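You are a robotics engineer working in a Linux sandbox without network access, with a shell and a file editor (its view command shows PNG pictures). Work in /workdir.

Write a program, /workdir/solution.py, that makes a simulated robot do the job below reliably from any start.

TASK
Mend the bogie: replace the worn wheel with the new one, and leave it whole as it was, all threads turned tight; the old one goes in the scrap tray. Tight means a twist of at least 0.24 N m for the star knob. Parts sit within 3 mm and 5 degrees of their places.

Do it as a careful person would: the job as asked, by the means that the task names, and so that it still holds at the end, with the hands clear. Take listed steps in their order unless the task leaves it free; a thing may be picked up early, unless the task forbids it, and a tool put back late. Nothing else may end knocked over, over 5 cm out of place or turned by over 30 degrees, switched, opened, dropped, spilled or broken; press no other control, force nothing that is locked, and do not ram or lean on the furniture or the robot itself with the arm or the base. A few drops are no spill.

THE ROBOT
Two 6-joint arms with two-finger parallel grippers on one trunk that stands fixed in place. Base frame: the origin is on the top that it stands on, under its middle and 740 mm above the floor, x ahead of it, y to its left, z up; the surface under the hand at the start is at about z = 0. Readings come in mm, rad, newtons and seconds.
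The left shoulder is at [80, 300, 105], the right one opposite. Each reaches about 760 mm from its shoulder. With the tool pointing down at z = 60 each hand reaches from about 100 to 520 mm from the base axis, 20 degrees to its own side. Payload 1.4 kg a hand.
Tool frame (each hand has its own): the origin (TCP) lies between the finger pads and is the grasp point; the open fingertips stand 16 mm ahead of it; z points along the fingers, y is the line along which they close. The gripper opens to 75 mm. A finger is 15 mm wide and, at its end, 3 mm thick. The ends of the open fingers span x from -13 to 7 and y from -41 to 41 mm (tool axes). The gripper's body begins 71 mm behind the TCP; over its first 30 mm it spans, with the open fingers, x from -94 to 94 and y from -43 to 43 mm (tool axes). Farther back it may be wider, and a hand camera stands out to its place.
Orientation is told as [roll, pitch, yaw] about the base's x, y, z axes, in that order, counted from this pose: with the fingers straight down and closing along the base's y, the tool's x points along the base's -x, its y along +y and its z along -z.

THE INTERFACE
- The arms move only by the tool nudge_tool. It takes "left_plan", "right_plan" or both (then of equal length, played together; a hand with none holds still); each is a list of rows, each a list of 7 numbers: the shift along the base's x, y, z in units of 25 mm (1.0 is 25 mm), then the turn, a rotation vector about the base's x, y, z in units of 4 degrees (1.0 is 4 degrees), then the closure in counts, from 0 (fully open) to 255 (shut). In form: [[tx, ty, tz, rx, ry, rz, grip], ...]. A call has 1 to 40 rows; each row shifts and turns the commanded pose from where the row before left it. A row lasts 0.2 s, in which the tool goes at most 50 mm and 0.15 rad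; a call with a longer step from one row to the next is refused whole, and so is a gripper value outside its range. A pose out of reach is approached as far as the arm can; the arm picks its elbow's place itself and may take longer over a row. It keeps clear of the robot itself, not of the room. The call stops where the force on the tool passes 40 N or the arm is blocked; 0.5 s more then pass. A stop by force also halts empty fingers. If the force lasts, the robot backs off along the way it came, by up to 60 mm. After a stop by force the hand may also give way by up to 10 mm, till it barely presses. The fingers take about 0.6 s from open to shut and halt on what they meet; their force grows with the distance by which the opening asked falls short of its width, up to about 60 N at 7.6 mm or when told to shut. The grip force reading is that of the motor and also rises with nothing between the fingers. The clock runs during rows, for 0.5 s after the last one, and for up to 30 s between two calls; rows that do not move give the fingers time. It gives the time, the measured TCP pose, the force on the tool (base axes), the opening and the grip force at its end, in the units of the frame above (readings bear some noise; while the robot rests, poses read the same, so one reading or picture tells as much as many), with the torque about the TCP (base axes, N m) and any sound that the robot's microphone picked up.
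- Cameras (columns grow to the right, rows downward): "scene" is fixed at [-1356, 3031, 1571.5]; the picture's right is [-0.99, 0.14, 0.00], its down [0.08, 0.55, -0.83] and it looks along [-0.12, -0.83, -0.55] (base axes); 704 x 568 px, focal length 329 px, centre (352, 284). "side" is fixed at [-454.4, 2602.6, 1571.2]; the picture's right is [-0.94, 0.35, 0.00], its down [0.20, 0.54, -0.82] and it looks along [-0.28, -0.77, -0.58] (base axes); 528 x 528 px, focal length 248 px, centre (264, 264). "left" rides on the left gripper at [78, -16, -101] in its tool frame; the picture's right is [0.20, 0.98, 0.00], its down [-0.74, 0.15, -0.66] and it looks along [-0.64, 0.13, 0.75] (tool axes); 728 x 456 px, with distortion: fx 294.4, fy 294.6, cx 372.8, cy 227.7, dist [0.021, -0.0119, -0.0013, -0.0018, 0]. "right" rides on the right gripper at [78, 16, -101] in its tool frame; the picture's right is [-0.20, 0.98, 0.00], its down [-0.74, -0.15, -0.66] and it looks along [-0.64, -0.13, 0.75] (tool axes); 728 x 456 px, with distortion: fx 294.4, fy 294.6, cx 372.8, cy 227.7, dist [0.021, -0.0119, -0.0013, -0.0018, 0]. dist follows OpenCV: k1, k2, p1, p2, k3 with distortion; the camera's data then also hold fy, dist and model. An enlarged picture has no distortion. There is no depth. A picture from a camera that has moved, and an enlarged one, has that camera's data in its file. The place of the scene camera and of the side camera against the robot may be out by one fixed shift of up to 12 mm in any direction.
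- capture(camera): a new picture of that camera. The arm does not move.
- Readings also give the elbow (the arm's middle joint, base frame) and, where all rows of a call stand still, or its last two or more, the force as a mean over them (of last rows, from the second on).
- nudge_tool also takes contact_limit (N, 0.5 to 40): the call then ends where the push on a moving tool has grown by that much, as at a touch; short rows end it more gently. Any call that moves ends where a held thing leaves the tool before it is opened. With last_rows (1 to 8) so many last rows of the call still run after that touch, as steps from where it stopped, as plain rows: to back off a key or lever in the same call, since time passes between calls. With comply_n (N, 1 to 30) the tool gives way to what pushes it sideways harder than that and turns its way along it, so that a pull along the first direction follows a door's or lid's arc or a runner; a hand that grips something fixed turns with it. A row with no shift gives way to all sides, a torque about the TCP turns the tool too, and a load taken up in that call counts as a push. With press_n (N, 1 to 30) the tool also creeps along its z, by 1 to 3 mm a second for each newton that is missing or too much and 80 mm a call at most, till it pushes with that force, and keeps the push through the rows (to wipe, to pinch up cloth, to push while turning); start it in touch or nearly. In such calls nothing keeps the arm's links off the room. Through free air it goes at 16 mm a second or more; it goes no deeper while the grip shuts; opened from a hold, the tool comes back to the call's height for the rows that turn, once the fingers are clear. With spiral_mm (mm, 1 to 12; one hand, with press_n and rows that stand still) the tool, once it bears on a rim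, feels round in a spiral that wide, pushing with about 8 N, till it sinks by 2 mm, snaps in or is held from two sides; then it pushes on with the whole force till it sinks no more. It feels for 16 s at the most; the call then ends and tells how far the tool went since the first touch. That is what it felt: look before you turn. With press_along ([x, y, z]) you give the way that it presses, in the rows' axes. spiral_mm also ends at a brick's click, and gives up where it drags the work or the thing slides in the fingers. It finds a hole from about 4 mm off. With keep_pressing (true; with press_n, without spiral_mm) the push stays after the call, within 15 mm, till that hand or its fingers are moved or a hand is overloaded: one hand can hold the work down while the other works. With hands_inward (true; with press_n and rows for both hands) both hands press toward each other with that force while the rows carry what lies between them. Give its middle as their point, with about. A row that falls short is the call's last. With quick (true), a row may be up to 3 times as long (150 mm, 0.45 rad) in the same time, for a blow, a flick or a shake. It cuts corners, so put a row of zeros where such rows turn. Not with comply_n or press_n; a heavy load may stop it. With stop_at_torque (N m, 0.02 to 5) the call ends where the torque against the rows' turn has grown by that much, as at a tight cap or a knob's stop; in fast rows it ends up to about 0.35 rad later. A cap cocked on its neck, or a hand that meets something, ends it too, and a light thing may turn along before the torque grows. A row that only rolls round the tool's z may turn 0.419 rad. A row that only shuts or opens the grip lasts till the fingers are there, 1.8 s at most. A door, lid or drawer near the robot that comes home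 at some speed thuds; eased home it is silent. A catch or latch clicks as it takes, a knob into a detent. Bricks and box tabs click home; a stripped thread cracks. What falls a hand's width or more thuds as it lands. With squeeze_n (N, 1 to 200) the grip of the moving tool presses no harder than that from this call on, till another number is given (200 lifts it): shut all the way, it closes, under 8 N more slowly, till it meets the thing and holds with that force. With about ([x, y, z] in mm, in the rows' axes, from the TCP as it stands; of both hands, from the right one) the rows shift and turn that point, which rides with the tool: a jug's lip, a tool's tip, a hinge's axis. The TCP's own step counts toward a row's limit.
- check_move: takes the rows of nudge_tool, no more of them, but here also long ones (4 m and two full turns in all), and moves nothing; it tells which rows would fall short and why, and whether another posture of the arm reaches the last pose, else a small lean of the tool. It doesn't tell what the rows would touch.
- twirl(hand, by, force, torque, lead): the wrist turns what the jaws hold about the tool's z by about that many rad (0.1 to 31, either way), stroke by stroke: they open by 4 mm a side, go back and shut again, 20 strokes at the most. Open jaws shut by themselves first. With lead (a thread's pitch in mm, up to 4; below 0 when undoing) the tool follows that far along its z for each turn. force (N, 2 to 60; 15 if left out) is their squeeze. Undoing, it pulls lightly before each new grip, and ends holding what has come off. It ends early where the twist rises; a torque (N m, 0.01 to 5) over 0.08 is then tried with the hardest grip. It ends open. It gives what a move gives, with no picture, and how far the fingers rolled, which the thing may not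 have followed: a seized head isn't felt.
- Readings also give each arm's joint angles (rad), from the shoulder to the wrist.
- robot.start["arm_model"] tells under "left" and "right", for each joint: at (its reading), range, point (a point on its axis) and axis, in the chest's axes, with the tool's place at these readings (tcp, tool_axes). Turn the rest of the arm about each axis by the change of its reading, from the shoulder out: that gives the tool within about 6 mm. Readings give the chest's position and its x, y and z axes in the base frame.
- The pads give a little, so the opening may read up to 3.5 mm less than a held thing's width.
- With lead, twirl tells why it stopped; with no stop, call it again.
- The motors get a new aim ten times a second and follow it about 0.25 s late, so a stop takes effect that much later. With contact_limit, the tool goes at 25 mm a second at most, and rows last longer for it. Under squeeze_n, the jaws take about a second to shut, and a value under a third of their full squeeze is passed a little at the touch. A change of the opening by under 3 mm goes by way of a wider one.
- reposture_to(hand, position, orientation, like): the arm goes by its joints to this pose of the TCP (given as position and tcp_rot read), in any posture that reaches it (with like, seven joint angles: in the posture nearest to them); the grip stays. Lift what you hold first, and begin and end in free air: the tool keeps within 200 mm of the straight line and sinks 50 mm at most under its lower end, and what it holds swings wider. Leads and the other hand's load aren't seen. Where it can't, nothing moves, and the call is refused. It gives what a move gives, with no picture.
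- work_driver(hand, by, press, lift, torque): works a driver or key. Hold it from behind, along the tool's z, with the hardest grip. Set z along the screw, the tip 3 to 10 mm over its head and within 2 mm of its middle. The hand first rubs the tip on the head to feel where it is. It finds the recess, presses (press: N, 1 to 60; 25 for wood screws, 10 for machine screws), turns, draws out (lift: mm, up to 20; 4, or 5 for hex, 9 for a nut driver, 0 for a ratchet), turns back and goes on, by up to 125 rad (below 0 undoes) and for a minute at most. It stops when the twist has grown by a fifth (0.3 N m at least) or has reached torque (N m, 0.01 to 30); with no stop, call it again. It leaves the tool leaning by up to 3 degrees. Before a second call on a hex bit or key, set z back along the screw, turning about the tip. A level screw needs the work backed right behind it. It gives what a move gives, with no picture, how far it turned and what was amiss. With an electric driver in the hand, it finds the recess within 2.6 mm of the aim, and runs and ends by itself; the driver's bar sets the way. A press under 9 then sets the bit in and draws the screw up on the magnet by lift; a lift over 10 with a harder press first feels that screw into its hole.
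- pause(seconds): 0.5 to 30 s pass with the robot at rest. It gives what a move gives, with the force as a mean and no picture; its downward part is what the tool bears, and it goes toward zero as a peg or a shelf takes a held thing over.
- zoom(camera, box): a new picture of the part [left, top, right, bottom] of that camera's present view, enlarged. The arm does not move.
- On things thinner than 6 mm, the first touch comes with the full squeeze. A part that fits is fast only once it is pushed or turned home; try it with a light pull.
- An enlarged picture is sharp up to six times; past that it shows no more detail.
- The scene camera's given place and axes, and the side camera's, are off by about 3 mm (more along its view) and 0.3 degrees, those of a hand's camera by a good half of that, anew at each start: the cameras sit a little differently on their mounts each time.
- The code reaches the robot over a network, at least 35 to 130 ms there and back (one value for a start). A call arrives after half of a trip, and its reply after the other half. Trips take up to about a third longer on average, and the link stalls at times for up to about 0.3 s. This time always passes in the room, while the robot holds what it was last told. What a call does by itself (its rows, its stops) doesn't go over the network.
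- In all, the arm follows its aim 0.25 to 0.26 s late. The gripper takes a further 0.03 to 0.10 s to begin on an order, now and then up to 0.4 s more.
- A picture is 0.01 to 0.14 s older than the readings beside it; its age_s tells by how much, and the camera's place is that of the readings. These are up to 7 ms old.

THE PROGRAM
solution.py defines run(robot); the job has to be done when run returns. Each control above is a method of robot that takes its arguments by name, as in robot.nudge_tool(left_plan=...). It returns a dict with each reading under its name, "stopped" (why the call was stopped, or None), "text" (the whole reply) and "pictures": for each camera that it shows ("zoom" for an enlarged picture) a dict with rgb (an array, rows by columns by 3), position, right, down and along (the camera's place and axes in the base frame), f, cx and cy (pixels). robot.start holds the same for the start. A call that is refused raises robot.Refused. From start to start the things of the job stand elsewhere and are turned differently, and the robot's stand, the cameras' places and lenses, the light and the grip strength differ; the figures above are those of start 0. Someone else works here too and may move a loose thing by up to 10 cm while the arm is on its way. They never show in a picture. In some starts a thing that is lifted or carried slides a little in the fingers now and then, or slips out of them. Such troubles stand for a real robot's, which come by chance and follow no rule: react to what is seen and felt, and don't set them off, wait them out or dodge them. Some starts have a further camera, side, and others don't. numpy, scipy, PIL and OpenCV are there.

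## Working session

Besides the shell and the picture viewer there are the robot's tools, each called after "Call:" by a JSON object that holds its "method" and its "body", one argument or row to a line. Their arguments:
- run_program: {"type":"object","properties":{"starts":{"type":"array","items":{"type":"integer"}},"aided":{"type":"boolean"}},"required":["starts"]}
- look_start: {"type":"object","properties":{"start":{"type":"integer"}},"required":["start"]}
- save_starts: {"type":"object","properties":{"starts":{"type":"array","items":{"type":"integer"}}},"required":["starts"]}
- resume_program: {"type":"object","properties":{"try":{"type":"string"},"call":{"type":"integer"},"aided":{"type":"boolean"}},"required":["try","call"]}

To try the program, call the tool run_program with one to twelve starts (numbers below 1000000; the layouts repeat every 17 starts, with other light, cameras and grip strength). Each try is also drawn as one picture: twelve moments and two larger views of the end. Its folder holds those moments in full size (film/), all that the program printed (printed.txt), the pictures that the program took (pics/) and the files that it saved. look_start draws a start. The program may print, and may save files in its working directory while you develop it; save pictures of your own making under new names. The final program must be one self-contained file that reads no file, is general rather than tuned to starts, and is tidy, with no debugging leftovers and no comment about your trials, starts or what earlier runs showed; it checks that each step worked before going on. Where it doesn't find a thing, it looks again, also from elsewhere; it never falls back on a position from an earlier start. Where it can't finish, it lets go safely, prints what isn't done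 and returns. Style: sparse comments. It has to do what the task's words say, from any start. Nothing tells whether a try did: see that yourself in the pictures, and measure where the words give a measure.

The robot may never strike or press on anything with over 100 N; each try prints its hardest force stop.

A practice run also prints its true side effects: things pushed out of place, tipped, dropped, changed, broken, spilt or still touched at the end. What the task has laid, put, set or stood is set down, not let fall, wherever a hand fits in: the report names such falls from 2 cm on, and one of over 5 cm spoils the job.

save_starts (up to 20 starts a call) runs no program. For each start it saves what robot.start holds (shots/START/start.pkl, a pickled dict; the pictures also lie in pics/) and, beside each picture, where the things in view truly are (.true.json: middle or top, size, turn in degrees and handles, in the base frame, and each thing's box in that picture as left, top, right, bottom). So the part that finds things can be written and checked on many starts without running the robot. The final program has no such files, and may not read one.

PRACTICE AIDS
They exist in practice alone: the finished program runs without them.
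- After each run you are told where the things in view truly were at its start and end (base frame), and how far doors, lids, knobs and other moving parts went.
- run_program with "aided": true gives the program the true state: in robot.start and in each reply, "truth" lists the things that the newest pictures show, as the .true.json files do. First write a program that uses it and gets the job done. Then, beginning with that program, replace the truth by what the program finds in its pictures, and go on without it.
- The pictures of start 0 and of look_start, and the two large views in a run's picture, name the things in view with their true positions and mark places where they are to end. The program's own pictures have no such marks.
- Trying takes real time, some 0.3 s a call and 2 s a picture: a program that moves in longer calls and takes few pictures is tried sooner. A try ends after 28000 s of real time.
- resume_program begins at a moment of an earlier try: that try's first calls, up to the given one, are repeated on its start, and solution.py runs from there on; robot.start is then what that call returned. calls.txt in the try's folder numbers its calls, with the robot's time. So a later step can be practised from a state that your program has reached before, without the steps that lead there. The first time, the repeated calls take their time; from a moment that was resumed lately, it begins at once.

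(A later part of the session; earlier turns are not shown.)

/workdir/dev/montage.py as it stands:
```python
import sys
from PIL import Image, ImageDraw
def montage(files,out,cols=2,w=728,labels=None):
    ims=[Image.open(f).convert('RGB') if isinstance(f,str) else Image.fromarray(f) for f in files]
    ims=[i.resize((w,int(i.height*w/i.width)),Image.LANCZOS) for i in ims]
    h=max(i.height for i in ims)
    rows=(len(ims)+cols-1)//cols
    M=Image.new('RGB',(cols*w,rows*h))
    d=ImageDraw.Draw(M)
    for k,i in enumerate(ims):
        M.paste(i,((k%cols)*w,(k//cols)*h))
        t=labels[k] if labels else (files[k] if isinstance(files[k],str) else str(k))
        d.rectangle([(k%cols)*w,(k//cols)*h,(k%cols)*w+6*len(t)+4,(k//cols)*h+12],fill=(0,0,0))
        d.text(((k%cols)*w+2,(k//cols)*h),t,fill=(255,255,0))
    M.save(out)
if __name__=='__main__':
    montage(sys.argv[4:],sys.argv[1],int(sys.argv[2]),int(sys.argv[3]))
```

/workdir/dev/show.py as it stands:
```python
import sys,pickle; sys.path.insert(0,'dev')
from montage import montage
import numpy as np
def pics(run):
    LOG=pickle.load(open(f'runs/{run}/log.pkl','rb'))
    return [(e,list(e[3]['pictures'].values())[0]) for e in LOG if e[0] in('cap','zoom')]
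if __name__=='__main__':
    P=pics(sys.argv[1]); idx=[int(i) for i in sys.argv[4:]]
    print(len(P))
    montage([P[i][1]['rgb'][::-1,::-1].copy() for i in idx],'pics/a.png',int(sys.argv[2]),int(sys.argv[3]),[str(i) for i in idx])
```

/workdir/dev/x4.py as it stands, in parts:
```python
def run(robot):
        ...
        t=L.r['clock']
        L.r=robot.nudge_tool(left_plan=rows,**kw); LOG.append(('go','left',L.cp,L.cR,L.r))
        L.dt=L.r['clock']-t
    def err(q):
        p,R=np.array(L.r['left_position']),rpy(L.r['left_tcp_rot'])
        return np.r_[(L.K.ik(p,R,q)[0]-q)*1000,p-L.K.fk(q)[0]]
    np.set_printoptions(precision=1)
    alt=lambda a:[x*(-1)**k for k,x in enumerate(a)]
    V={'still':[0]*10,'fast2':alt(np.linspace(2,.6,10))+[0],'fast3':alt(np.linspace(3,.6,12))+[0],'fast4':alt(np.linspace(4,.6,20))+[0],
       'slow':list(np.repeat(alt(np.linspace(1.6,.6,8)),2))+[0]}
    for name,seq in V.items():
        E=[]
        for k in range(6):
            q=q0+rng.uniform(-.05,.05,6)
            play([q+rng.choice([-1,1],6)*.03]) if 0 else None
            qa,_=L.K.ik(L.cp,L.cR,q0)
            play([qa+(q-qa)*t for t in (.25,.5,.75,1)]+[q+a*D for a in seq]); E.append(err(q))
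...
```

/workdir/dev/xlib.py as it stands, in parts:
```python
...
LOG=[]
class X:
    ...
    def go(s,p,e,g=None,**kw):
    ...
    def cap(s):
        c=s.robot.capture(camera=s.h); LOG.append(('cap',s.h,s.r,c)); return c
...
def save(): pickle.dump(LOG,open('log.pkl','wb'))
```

Call:
{"method": "run_program", "body": {
  "starts": [0],
  "aided": true
}}

```text
start 0: the program crashed; ended at 27 s after 10 calls; force stops 0; side effects: none; picture: runs/006_start0/film.png
truly, at the start (base frame, mm): scrap tray top [259.0, 480.0, 4.0], turned -90.0 degrees; leaflet middle [536.0, 202.0, 133.0], turned -93.0 degrees; scrap tray middle [259.0, 480.0, 18.0], turned -90.0 degrees
truly, at the end (base frame, mm): scrap tray top [259.0, 480.0, 4.0], turned -90.0 degrees; leaflet middle [536.0, 202.0, 133.0], turned -93.0 degrees
still 3.3999999999999986
[[ -4.1   3.7  14.9  19.3 -10.1 -13.2  -4.8   7.6  -4.3]
 [ -0.6 -17.4  -8.3 -20.5  -6.6  14.9   3.3  -7.6   5.8]
 [ -4.9  26.3 -16.1  15.8 -11.5 -14.5   0.1   0.4  -3.9]
 [ 12.5  -9.2  19.1  12.9   4.9 -10.5  -7.4   5.1  -1.3]
 [ -4.7  -8.1  -3.4  -9.2   6.5  -9.6   4.3  -1.1   2.3]
 [ -6.2  -6.5  12.9  14.5  13.1  14.6  -0.5   7.4  -0.5]]
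Traceback (most recent call last):
  File "solution.py", line 89, in run
    play([qa+(q-qa)*t for t in (.25,.5,.75,1)]+[q+a*D for a in seq]); E.append(err(q))
    ~~~~^^^^^^^^^^^^^^^^^^^^^^^^^^^^^^^^^^^^^^^^^^^^^^^^^^^^^^^^^^^^
  File "solution.py", line 74, in play
    L.r=robot.nudge_tool(left_plan=rows,**kw); LOG.append(('go','left',L.cp,L.cR,L.r))
        ~~~~~~~~~~~~~~~~^^^^^^^^^^^^^^^^^^^^^
Refused: row 6 steps farther than a row can; nothing moved
```

```bash
cd /workdir; head -24 $(ls -d runs/* | tail -1)/printed.txt
```

```text
still 3.3999999999999986
[[ -4.1   3.7  14.9  19.3 -10.1 -13.2  -4.8   7.6  -4.3]
 [ -0.6 -17.4  -8.3 -20.5  -6.6  14.9   3.3  -7.6   5.8]
 [ -4.9  26.3 -16.1  15.8 -11.5 -14.5   0.1   0.4  -3.9]
 [ 12.5  -9.2  19.1  12.9   4.9 -10.5  -7.4   5.1  -1.3]
 [ -4.7  -8.1  -3.4  -9.2   6.5  -9.6   4.3  -1.1   2.3]
 [ -6.2  -6.5  12.9  14.5  13.1  14.6  -0.5   7.4  -0.5]]
Traceback (most recent call last):
  File "solution.py", line 89, in run
    play([qa+(q-qa)*t for t in (.25,.5,.75,1)]+[q+a*D for a in seq]); E.append(err(q))
    ~~~~^^^^^^^^^^^^^^^^^^^^^^^^^^^^^^^^^^^^^^^^^^^^^^^^^^^^^^^^^^^^
  File "solution.py", line 74, in play
    L.r=robot.nudge_tool(left_plan=rows,**kw); LOG.append(('go','left',L.cp,L.cR,L.r))
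        ~~~~~~~~~~~~~~~~^^^^^^^^^^^^^^^^^^^^^
Refused: row 6 steps farther than a row can; nothing moved
```

```bash
cd /workdir; sed -i 's/\[q+a\*D for a in seq\]/[q+a*D*[1,1,-1,1,1,1] for a in seq]/; s/np.linspace(4,.6,20)/np.linspace(3,.6,24)/' dev/x4.py; cat dev/kin.py dev/xlib.py dev/x4.py > solution.py
```

```text
(no output)
```

Call:
{"method": "run_program", "body": {
  "starts": [0],
  "aided": true
}}

```text
start 0: the program ran to its end; ended at 168 s after 49 calls; force stops 0; side effects: none; picture: runs/007_start0/film.png
truly, at the start (base frame, mm): scrap tray top [259.0, 480.0, 4.0], turned -90.0 degrees; leaflet middle [536.0, 202.0, 133.0], turned -93.0 degrees; scrap tray middle [259.0, 480.0, 18.0], turned -90.0 degrees
truly, at the end (base frame, mm): scrap tray top [259.0, 480.0, 4.0], turned -90.0 degrees; leaflet middle [536.0, 202.0, 133.0], turned -93.0 degrees
still 3.3999999999999986
[[ -4.1   3.7  14.9  19.3 -10.1 -13.2  -4.8   7.6  -4.3]
 [ -0.6 -17.4  -8.3 -20.5  -6.6  14.9   3.3  -7.6   5.8]
 [ -4.9  26.3 -16.1  15.8 -11.5 -14.5   0.1   0.4  -3.9]
 [ 12.5  -9.2  19.1  12.9   4.9 -10.5  -7.4   5.1  -1.3]
 [ -4.3  -7.   -9.8 -11.5   7.1 -11.    5.6  -3.    3.1]
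 [ -7.2  -5.7  12.   12.3  10.8  12.7  -0.1   6.8  -0.6]]
fast2 3.6999999999999957
[[ 6.6 -3.8 -4.6  5.4  5.4  7.3 -1.  -1.1  2.2]
 [-2.3 19.1 -0.7 -6.8  7.4 -4.3  2.5  0.2 -6.1]
 [ 4.6  1.1 -6.   4.6 -3.4 10.3 -1.5 -2.1  1.1]
 [-0.  15.   1.5 -6.8  8.6  5.4  1.6 -0.1 -5.3]
 [ 0.1  8.9  8.3  3.1  2.8 -4.8 -1.3  3.  -4.7]
 [ 6.5  1.   5.9  0.1 -1.6 -2.2 -3.1  0.1 -1.5]]
fast3 4.099999999999994
[[ 4.9  1.1 -0.1 -0.6  2.9  2.3 -0.9 -0.7 -0.4]
 [ 3.6 13.6  2.2 -3.5  4.8  6.8 -0.7 -0.1 -4.8]
 [ 4.1  2.3 -0.4 -1.2  6.7  4.6 -0.1 -0.4 -0.8]
 [ 0.6 -2.7  2.4 -0.3 -1.9  1.2 -0.7  0.1  0.4]
 [ 5.7 -1.6  3.9 -1.1  6.6  7.7 -1.3  0.1 -0.5]
 [ 2.8  3.5 -2.7  5.8  5.3  0.7 -0.5  0.6 -0.4]]
fast4 6.5
[[ 4.6 15.1  4.  -1.7  1.1  4.2 -2.1  0.3 -5.6]
 [ 3.7  7.7 10.  -4.6  1.3  4.1 -2.1  1.2 -4.6]
 [ 3.7 13.5  3.8 -1.4  2.7  1.1 -1.4  0.7 -4.8]
 [-0.7 11.2 10.  -3.9 -0.4  0.7 -1.   1.7 -6. ]
 [ 3.4  2.1  5.9 -5.4  3.   3.7 -0.9 -0.1 -2.1]
 [ 0.3  9.9  7.  -5.3  3.2  4.  -0.3  0.9 -4.7]]
slow 4.800000000000011
[[ 3.1 -3.6  7.2 -3.6  4.8  1.6 -0.8  0.7 -0.6]
 [ 2.5 11.8 -0.4 -1.5  1.3 -1.7 -0.4 -0.4 -3.7]
 [ 3.7  9.1  3.6 -1.3  2.9  2.  -1.2  0.4 -3.7]
 [ 0.8 -0.6  3.7 -0.9  2.4  0.5 -0.4  0.8 -0.7]
 [ 1.8  1.1  5.9 -4.9  3.3  4.3 -0.4  0.3 -1.8]
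 [ 1.5  0.9  9.2 -5.3 -0.1  1.  -1.2  0.9 -2.3]]
ff 2 1.1999999999999886
[[ 1.2  4.9  2.7  1.3  3.5  5.7 -0.6  0.9 -2.1]
 [ 3.6 -7.1  1.9  1.7  3.4  1.6 -0.9  0.2  1.8]
 [ 1.5  7.9  4.8 -1.7  2.4  1.5 -0.8  0.9 -3.5]
 [ 3.4 -1.6  0.1  1.5 -0.7  9.2 -1.5 -0.7  0.6]
 [ 4.3  0.2 -5.9  2.4  3.   0.3 -0.2 -1.4  1.2]
 [ 3.6 12.8  5.9 -6.9  5.1  5.6 -0.6 -0.1 -5.6]
 [ 0.6  4.1  2.1  1.8 -7.5  2.2 -1.9  0.1 -1.4]
 [-0.2  7.5  2.4 -4.   0.9 -3.7  0.3  0.2 -2.9]]
ff 6 2.1000000000000227
[[  1.9  -3.7   6.6  -9.1  -2.6  -1.1  -0.6  -0.9  -0.6]
 [  1.   -3.6   6.1  -3.4   4.1  -2.8  -0.1   1.   -0.4]
 [  3.4 -10.2   7.1  -3.4   3.    5.2  -1.1   0.1   1.4]
 [  1.7  -6.9  14.6  -5.5   2.2   6.4  -1.7   1.8  -1.1]
 [  4.3  -3.   10.   -1.7   0.5   5.9  -2.5   1.   -1.2]
 [  7.9   0.3   6.9  -5.2   0.3   5.9  -2.7  -0.9  -1.7]
 [  6.4  14.5   6.2  -2.5   1.4   5.1  -2.7   0.2  -6. ]
 [  0.3  -9.1  14.4  -8.8   0.2  -4.8  -0.8   1.5  -0.5]]
```

```bash
cd /workdir; sed -n 8,22p $(ls -d runs/* | tail -1)/printed.txt
```

```text
fast2 3.6999999999999957
[[ 6.6 -3.8 -4.6  5.4  5.4  7.3 -1.  -1.1  2.2]
 [-2.3 19.1 -0.7 -6.8  7.4 -4.3  2.5  0.2 -6.1]
 [ 4.6  1.1 -6.   4.6 -3.4 10.3 -1.5 -2.1  1.1]
 [-0.  15.   1.5 -6.8  8.6  5.4  1.6 -0.1 -5.3]
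 [ 0.1  8.9  8.3  3.1  2.8 -4.8 -1.3  3.  -4.7]
 [ 6.5  1.   5.9  0.1 -1.6 -2.2 -3.1  0.1 -1.5]]
fast3 4.099999999999994
[[ 4.9  1.1 -0.1 -0.6  2.9  2.3 -0.9 -0.7 -0.4]
 [ 3.6 13.6  2.2 -3.5  4.8  6.8 -0.7 -0.1 -4.8]
 [ 4.1  2.3 -0.4 -1.2  6.7  4.6 -0.1 -0.4 -0.8]
 [ 0.6 -2.7  2.4 -0.3 -1.9  1.2 -0.7  0.1  0.4]
 [ 5.7 -1.6  3.9 -1.1  6.6  7.7 -1.3  0.1 -0.5]
 [ 2.8  3.5 -2.7  5.8  5.3  0.7 -0.5  0.6 -0.4]]
fast4 6.5
```

```bash
cd /workdir
cat > dev/x5.py <<'E'
def run(robot):
    L=X(robot)
    def at(az,r,z,pitch,cap=True):
        L.go([60+r*np.cos(az),300+r*np.sin(az),z],[0,pitch,az])
        if 'reach' in L.r['text'] or L.r['stopped']: print(az,[l for l in L.r['text'].split('\n') if 'reach' in l],L.r['stopped'])
        if cap: L.cap()
    at(0,180,155,0,False)
    for az in (0.6,-.2,-1.0,-1.6): at(az,190,230,-.4)
    for az in (-1.6,-1.0,-.2,.6): at(az,160,155,0)
    S={}
    for e in LOG:
        if e[0]=='cap':
            for t in e[3]['truth']:
                if 'centre' in t and (t['name'] in('wheel guard','worn wheel') or t['centre'][2]==13): S[t['name']]=(t['centre'][:2],t['yaw'])
    print(S)
    save()
E
cat dev/kin.py dev/xlib.py dev/x5.py > solution.py
```

```text
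(no output)
```

Call:
{"method": "run_program", "body": {
  "starts": [0,1,2,3,4,5,6,7],
  "aided": true
}}

```text
start 0: the program ran to its end; ended at 21 s after 17 calls; force stops 0; side effects: none; picture: runs/008_start0/film.png
truly, at the start (base frame, mm): scrap tray top [259.0, 480.0, 4.0], turned -90.0 degrees; leaflet middle [536.0, 202.0, 133.0], turned -93.0 degrees; scrap tray middle [259.0, 480.0, 18.0], turned -90.0 degrees
truly, at the end (base frame, mm): wheel middle [259.0, 248.0, 38.0], turned -90.0 degrees; wheel guard middle [259.0, 200.0, 65.0], turned -90.0 degrees; star knob middle [259.0, 248.0, 70.0], turned -90.0 degrees; scrap tray top [259.0, 480.0, 4.0], turned -90.0 degrees; scrap tray middle [259.0, 480.0, 18.0], turned -90.0 degrees; leaflet middle [536.0, 202.0, 133.0], turned -93.0 degrees
{'wheel': ([358.0, 46.0], 29.0), 'wheel guard': ([259.0, 200.0], -90.0), 'worn wheel': ([259.0, 152.0], -90.0)}

start 1: the program ran to its end; ended at 19 s after 17 calls; force stops 0; side effects: none; picture: runs/008_start1/film.png
truly, at the start (base frame, mm): leaflet middle [495.0, 206.0, 133.0], turned -106.0 degrees; scrap tray middle [259.0, 530.0, 18.0], turned -90.0 degrees
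truly, at the end (base frame, mm): wheel middle [259.0, 298.0, 38.0], turned -90.0 degrees; wheel guard middle [259.0, 250.0, 65.0], turned -90.0 degrees; star knob middle [259.0, 298.0, 70.0], turned -90.0 degrees; star knob middle [259.0, 202.0, 70.0], turned -90.0 degrees; worn wheel middle [259.0, 202.0, 38.0], turned -90.0 degrees; scrap tray top [259.0, 530.0, 4.0], turned -90.0 degrees; scrap tray middle [259.0, 530.0, 18.0], turned -90.0 degrees; leaflet middle [495.0, 206.0, 133.0], turned -106.0 degrees
{'wheel': ([269.0, 78.0], 139.0), 'wheel guard': ([259.0, 250.0], -90.0), 'worn wheel': ([259.0, 202.0], -90.0)}

start 2: the program ran to its end; ended at 20 s after 17 calls; force stops 0; side effects: none; picture: runs/008_start2/film.png
truly, at the start (base frame, mm): wheel middle [448.0, 91.0, 38.0], turned 180.0 degrees; wheel middle [25.0, 109.0, 13.0], turned -112.0 degrees; wheel guard middle [400.0, 91.0, 65.0], turned -180.0 degrees; star knob middle [448.0, 91.0, 70.0], turned -180.0 degrees; star knob middle [352.0, 91.0, 70.0], turned -180.0 degrees; worn wheel middle [352.0, 91.0, 38.0], turned 180.0 degrees; scrap tray top [680.0, 91.0, 4.0], turned -180.0 degrees; leaflet middle [427.0, -123.0, 133.0], turned -171.0 degrees; scrap tray middle [680.0, 91.0, 18.0], turned -180.0 degrees
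truly, at the end (base frame, mm): wheel middle [448.0, 91.0, 38.0], turned 180.0 degrees; wheel middle [25.0, 109.0, 13.0], turned -112.0 degrees; wheel guard middle [400.0, 91.0, 65.0], turned -180.0 degrees; star knob middle [448.0, 91.0, 70.0], turned -180.0 degrees; star knob middle [352.0, 91.0, 70.0], turned -180.0 degrees; worn wheel middle [352.0, 91.0, 38.0], turned 180.0 degrees; scrap tray top [680.0, 91.0, 4.0], turned -180.0 degrees; leaflet middle [427.0, -123.0, 133.0], turned -171.0 degrees
{'wheel': ([25.0, 109.0], -112.0), 'wheel guard': ([400.0, 91.0], -180.0), 'worn wheel': ([352.0, 91.0], 180.0)}

start 3: the program ran to its end; ended at 19 s after 17 calls; force stops 0; side effects: none; picture: runs/008_start3/film.png
truly, at the start (base frame, mm): scrap tray top [309.0, 430.0, 4.0], turned -90.0 degrees; scrap tray middle [309.0, 430.0, 18.0], turned -90.0 degrees; leaflet middle [579.0, 105.0, 133.0], turned -83.0 degrees
truly, at the end (base frame, mm): wheel middle [309.0, 198.0, 38.0], turned -90.0 degrees; wheel guard middle [309.0, 150.0, 65.0], turned -90.0 degrees; scrap tray top [309.0, 430.0, 4.0], turned -90.0 degrees; scrap tray middle [309.0, 430.0, 18.0], turned -90.0 degrees; leaflet middle [579.0, 105.0, 133.0], turned -83.0 degrees
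{'wheel guard': ([309.0, 150.0], -90.0), 'worn wheel': ([309.0, 102.0], -90.0), 'wheel': ([145.0, -151.0], -65.0)}

start 4: the program ran to its end; ended at 20 s after 17 calls; force stops 0; side effects: none; picture: runs/008_start4/film.png
truly, at the start (base frame, mm): wheel middle [430.0, 199.0, 13.0], turned 34.0 degrees; scrap tray top [309.0, 430.0, 4.0], turned -90.0 degrees; scrap tray middle [309.0, 430.0, 18.0], turned -90.0 degrees; leaflet middle [638.0, 241.0, 133.0], turned -83.0 degrees
truly, at the end (base frame, mm): wheel middle [309.0, 198.0, 38.0], turned -90.0 degrees; wheel middle [430.0, 199.0, 13.0], turned 34.0 degrees; wheel guard middle [309.0, 150.0, 65.0], turned -90.0 degrees; scrap tray top [309.0, 430.0, 4.0], turned -90.0 degrees; scrap tray middle [309.0, 430.0, 18.0], turned -90.0 degrees
{'wheel': ([430.0, 199.0], 34.0), 'wheel guard': ([309.0, 150.0], -90.0), 'worn wheel': ([309.0, 102.0], -90.0)}

start 5: the program ran to its end; ended at 20 s after 17 calls; force stops 0; side effects: none; picture: runs/008_start5/film.png
truly, at the start (base frame, mm): scrap tray middle [259.0, 430.0, 18.0], turned -90.0 degrees; leaflet middle [577.0, 137.0, 133.0], turned -91.0 degrees
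truly, at the end (base frame, mm): wheel middle [259.0, 198.0, 38.0], turned -90.0 degrees; wheel guard middle [259.0, 150.0, 65.0], turned -90.0 degrees; star knob middle [259.0, 198.0, 70.0], turned -90.0 degrees; scrap tray top [259.0, 430.0, 4.0], turned -90.0 degrees; scrap tray middle [259.0, 430.0, 18.0], turned -90.0 degrees
{'wheel guard': ([259.0, 150.0], -90.0), 'worn wheel': ([259.0, 102.0], -90.0), 'wheel': ([95.0, 67.0], -2.0)}

start 6: the program ran to its end; ended at 19 s after 17 calls; force stops 0; side effects: none; picture: runs/008_start6/film.png
truly, at the start (base frame, mm): wheel middle [159.0, -167.0, 13.0], turned -30.0 degrees; worn wheel middle [309.0, 102.0, 38.0], turned -90.0 degrees; scrap tray top [309.0, 430.0, 4.0], turned -90.0 degrees; leaflet middle [575.0, 214.0, 133.0], turned -80.0 degrees; scrap tray middle [309.0, 430.0, 18.0], turned -90.0 degrees
truly, at the end (base frame, mm): wheel middle [309.0, 198.0, 38.0], turned -90.0 degrees; wheel middle [159.0, -167.0, 13.0], turned -30.0 degrees; wheel guard middle [309.0, 150.0, 65.0], turned -90.0 degrees; worn wheel middle [309.0, 102.0, 38.0], turned -90.0 degrees; scrap tray top [309.0, 430.0, 4.0], turned -90.0 degrees; scrap tray middle [309.0, 430.0, 18.0], turned -90.0 degrees; leaflet middle [575.0, 214.0, 133.0], turned -80.0 degrees
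{'wheel': ([159.0, -167.0], -30.0), 'worn wheel': ([309.0, 102.0], -90.0), 'wheel guard': ([309.0, 150.0], -90.0)}

start 7: the program ran to its end; ended at 20 s after 17 calls; force stops 0; side effects: none; picture: runs/008_start7/film.png
truly, at the start (base frame, mm): wheel middle [323.0, -197.0, 13.0], turned -62.0 degrees; wheel guard middle [309.0, 150.0, 65.0], turned -90.0 degrees; scrap tray top [309.0, 430.0, 4.0], turned -90.0 degrees; leaflet middle [514.0, 141.0, 133.0], turned -90.0 degrees; scrap tray middle [309.0, 430.0, 18.0], turned -90.0 degrees
truly, at the end (base frame, mm): wheel middle [309.0, 198.0, 38.0], turned -90.0 degrees; wheel middle [323.0, -197.0, 13.0], turned -62.0 degrees; wheel guard middle [309.0, 150.0, 65.0], turned -90.0 degrees; scrap tray top [309.0, 430.0, 4.0], turned -90.0 degrees; scrap tray middle [309.0, 430.0, 18.0], turned -90.0 degrees; leaflet middle [514.0, 141.0, 133.0], turned -90.0 degrees
{'wheel': ([323.0, -197.0], -62.0), 'wheel guard': ([309.0, 150.0], -90.0), 'worn wheel': ([309.0, 102.0], -90.0)}
```

Call:
{"method": "run_program", "body": {
  "starts": [8,9,10,11,12,13,14,15],
  "aided": true
}}

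```text
start 8: the program ran to its end; ended at 19 s after 17 calls; force stops 0; side effects: none; picture: runs/009_start8/film.png
truly, at the start (base frame, mm): wheel middle [394.0, 169.0, 38.0], turned -135.0 degrees; wheel guard middle [360.0, 135.0, 65.0], turned -135.0 degrees; star knob middle [394.0, 169.0, 70.0], turned -135.0 degrees; scrap tray top [558.0, 333.0, 4.0], turned -135.0 degrees; scrap tray middle [558.0, 333.0, 18.0], turned -135.0 degrees; leaflet middle [638.0, 0.0, 133.0], turned -147.0 degrees
truly, at the end (base frame, mm): scrap tray top [558.0, 333.0, 4.0], turned -135.0 degrees; leaflet middle [638.0, 0.0, 133.0], turned -147.0 degrees; scrap tray middle [558.0, 333.0, 18.0], turned -135.0 degrees
{'wheel guard': ([360.0, 135.0], -135.0), 'worn wheel': ([326.0, 101.0], -135.0), 'wheel': ([61.0, -140.0], -81.0)}

start 9: the program ran to its end; ended at 18 s after 17 calls; force stops 0; side effects: none; picture: runs/009_start9/film.png
truly, at the start (base frame, mm): wheel middle [259.0, 248.0, 38.0], turned -90.0 degrees; wheel guard middle [259.0, 200.0, 65.0], turned -90.0 degrees; star knob middle [259.0, 248.0, 70.0], turned -90.0 degrees; star knob middle [259.0, 152.0, 70.0], turned -90.0 degrees; worn wheel middle [259.0, 152.0, 38.0], turned -90.0 degrees; scrap tray top [259.0, 480.0, 4.0], turned -90.0 degrees; leaflet middle [496.0, 166.0, 133.0], turned -72.0 degrees; scrap tray middle [259.0, 480.0, 18.0], turned -90.0 degrees
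truly, at the end (base frame, mm): wheel middle [259.0, 248.0, 38.0], turned -90.0 degrees; wheel guard middle [259.0, 200.0, 65.0], turned -90.0 degrees; star knob middle [259.0, 248.0, 70.0], turned -90.0 degrees; scrap tray top [259.0, 480.0, 4.0], turned -90.0 degrees; scrap tray middle [259.0, 480.0, 18.0], turned -90.0 degrees; leaflet middle [496.0, 166.0, 133.0], turned -72.0 degrees
{'wheel guard': ([259.0, 200.0], -90.0), 'worn wheel': ([259.0, 152.0], -90.0), 'wheel': ([150.0, 205.0], -49.0)}

start 10: the program ran to its end; ended at 19 s after 17 calls; force stops 0; side effects: none; picture: runs/009_start10/film.png
truly, at the start (base frame, mm): scrap tray middle [259.0, 430.0, 18.0], turned -90.0 degrees; leaflet middle [519.0, 17.0, 133.0], turned -89.0 degrees
truly, at the end (base frame, mm): wheel middle [259.0, 198.0, 38.0], turned -90.0 degrees; wheel guard middle [259.0, 150.0, 65.0], turned -90.0 degrees; star knob middle [259.0, 198.0, 70.0], turned -90.0 degrees; scrap tray top [259.0, 430.0, 4.0], turned -90.0 degrees; scrap tray middle [259.0, 430.0, 18.0], turned -90.0 degrees; leaflet middle [519.0, 17.0, 133.0], turned -89.0 degrees
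{'wheel guard': ([259.0, 150.0], -90.0), 'worn wheel': ([259.0, 102.0], -90.0), 'wheel': ([156.0, -10.0], -108.0)}

start 11: the program ran to its end; ended at 20 s after 17 calls; force stops 0; side effects: none; picture: runs/009_start11/film.png
truly, at the start (base frame, mm): wheel middle [309.0, 298.0, 38.0], turned -90.0 degrees; wheel guard middle [309.0, 250.0, 65.0], turned -90.0 degrees; star knob middle [309.0, 298.0, 70.0], turned -90.0 degrees; scrap tray top [309.0, 530.0, 4.0], turned -90.0 degrees; leaflet middle [570.0, 316.0, 133.0], turned -103.0 degrees; scrap tray middle [309.0, 530.0, 18.0], turned -90.0 degrees
truly, at the end (base frame, mm): wheel middle [309.0, 298.0, 38.0], turned -90.0 degrees; wheel guard middle [309.0, 250.0, 65.0], turned -90.0 degrees; star knob middle [309.0, 298.0, 70.0], turned -90.0 degrees; star knob middle [309.0, 202.0, 70.0], turned -90.0 degrees; worn wheel middle [309.0, 202.0, 38.0], turned -90.0 degrees; scrap tray top [309.0, 530.0, 4.0], turned -90.0 degrees; scrap tray middle [309.0, 530.0, 18.0], turned -90.0 degrees; leaflet middle [570.0, 316.0, 133.0], turned -103.0 degrees
{'wheel guard': ([309.0, 250.0], -90.0), 'worn wheel': ([309.0, 202.0], -90.0), 'wheel': ([156.0, 158.0], 118.0)}

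start 12: the program ran to its end; ended at 20 s after 17 calls; force stops 0; side effects: none; picture: runs/009_start12/film.png
truly, at the start (base frame, mm): wheel middle [418.0, -126.0, 13.0], turned -4.0 degrees; scrap tray top [309.0, 430.0, 4.0], turned -90.0 degrees; leaflet middle [583.0, 262.0, 133.0], turned -90.0 degrees; scrap tray middle [309.0, 430.0, 18.0], turned -90.0 degrees
truly, at the end (base frame, mm): wheel middle [309.0, 198.0, 38.0], turned -90.0 degrees; wheel middle [418.0, -126.0, 13.0], turned -4.0 degrees; wheel guard middle [309.0, 150.0, 65.0], turned -90.0 degrees; scrap tray top [309.0, 430.0, 4.0], turned -90.0 degrees; scrap tray middle [309.0, 430.0, 18.0], turned -90.0 degrees; leaflet middle [583.0, 262.0, 133.0], turned -90.0 degrees
{'wheel': ([418.0, -126.0], -4.0), 'wheel guard': ([309.0, 150.0], -90.0), 'worn wheel': ([309.0, 102.0], -90.0)}

start 13: the program ran to its end; ended at 19 s after 17 calls; force stops 0; side effects: none; picture: runs/009_start13/film.png
truly, at the start (base frame, mm): scrap tray top [209.0, 430.0, 4.0], turned -90.0 degrees; leaflet middle [494.0, 202.0, 133.0], turned -83.0 degrees; scrap tray middle [209.0, 430.0, 18.0], turned -90.0 degrees
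truly, at the end (base frame, mm): scrap tray top [209.0, 430.0, 4.0], turned -90.0 degrees; scrap tray middle [209.0, 430.0, 18.0], turned -90.0 degrees; leaflet middle [494.0, 202.0, 133.0], turned -83.0 degrees
{'wheel': ([128.0, 7.0], -158.0), 'wheel guard': ([209.0, 150.0], -90.0), 'worn wheel': ([209.0, 102.0], -90.0)}

start 14: the program ran to its end; ended at 19 s after 17 calls; force stops 0; side effects: none; picture: runs/009_start14/film.png
truly, at the start (base frame, mm): wheel middle [309.0, 298.0, 38.0], turned -90.0 degrees; wheel middle [275.0, 62.0, 13.0], turned -157.0 degrees; wheel guard middle [309.0, 250.0, 65.0], turned -90.0 degrees; star knob middle [309.0, 298.0, 70.0], turned -90.0 degrees; scrap tray top [309.0, 530.0, 4.0], turned -90.0 degrees; leaflet middle [577.0, 147.0, 133.0], turned -74.0 degrees; scrap tray middle [309.0, 530.0, 18.0], turned -90.0 degrees
truly, at the end (base frame, mm): wheel middle [309.0, 298.0, 38.0], turned -90.0 degrees; wheel middle [275.0, 62.0, 13.0], turned -157.0 degrees; wheel guard middle [309.0, 250.0, 65.0], turned -90.0 degrees; star knob middle [309.0, 298.0, 70.0], turned -90.0 degrees; worn wheel middle [309.0, 202.0, 38.0], turned -90.0 degrees; scrap tray top [309.0, 530.0, 4.0], turned -90.0 degrees; scrap tray middle [309.0, 530.0, 18.0], turned -90.0 degrees
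{'wheel': ([275.0, 62.0], -157.0), 'wheel guard': ([309.0, 250.0], -90.0), 'worn wheel': ([309.0, 202.0], -90.0)}

start 15: the program ran to its end; ended at 19 s after 17 calls; force stops 0; side effects: none; picture: runs/009_start15/film.png
truly, at the start (base frame, mm): wheel middle [309.0, 248.0, 38.0], turned -90.0 degrees; scrap tray top [309.0, 480.0, 4.0], turned -90.0 degrees; leaflet middle [570.0, 230.0, 133.0], turned -101.0 degrees; scrap tray middle [309.0, 480.0, 18.0], turned -90.0 degrees
truly, at the end (base frame, mm): wheel middle [309.0, 248.0, 38.0], turned -90.0 degrees; wheel guard middle [309.0, 200.0, 65.0], turned -90.0 degrees; star knob middle [309.0, 248.0, 70.0], turned -90.0 degrees; scrap tray top [309.0, 480.0, 4.0], turned -90.0 degrees; scrap tray middle [309.0, 480.0, 18.0], turned -90.0 degrees; leaflet middle [570.0, 230.0, 133.0], turned -101.0 degrees
{'wheel': ([251.0, 24.0], -157.0), 'wheel guard': ([309.0, 200.0], -90.0), 'worn wheel': ([309.0, 152.0], -90.0)}
```

```bash
df -h /workdir | tail -1; du -sh /workdir
```

```text
/dev/vda        252G  1.9G   80G   3% /
554M	/workdir
```

```bash
cd /workdir
python3 - <<'E'
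import sys; sys.path.insert(0,'dev')
from show import *
L=[];N=[]
for run,idx in (('008_start2',[1,2,4]),('009_start8',[1,2,3]),('009_start13',[1,2,5])):
    P=pics(run)
    for i in idx: L.append(P[i][1]['rgb'][::-1,::-1].copy()); N.append(f'{run} {i}')
montage(L,'pics/a.png',3,600,N)
E
```

```text
(no output)
```

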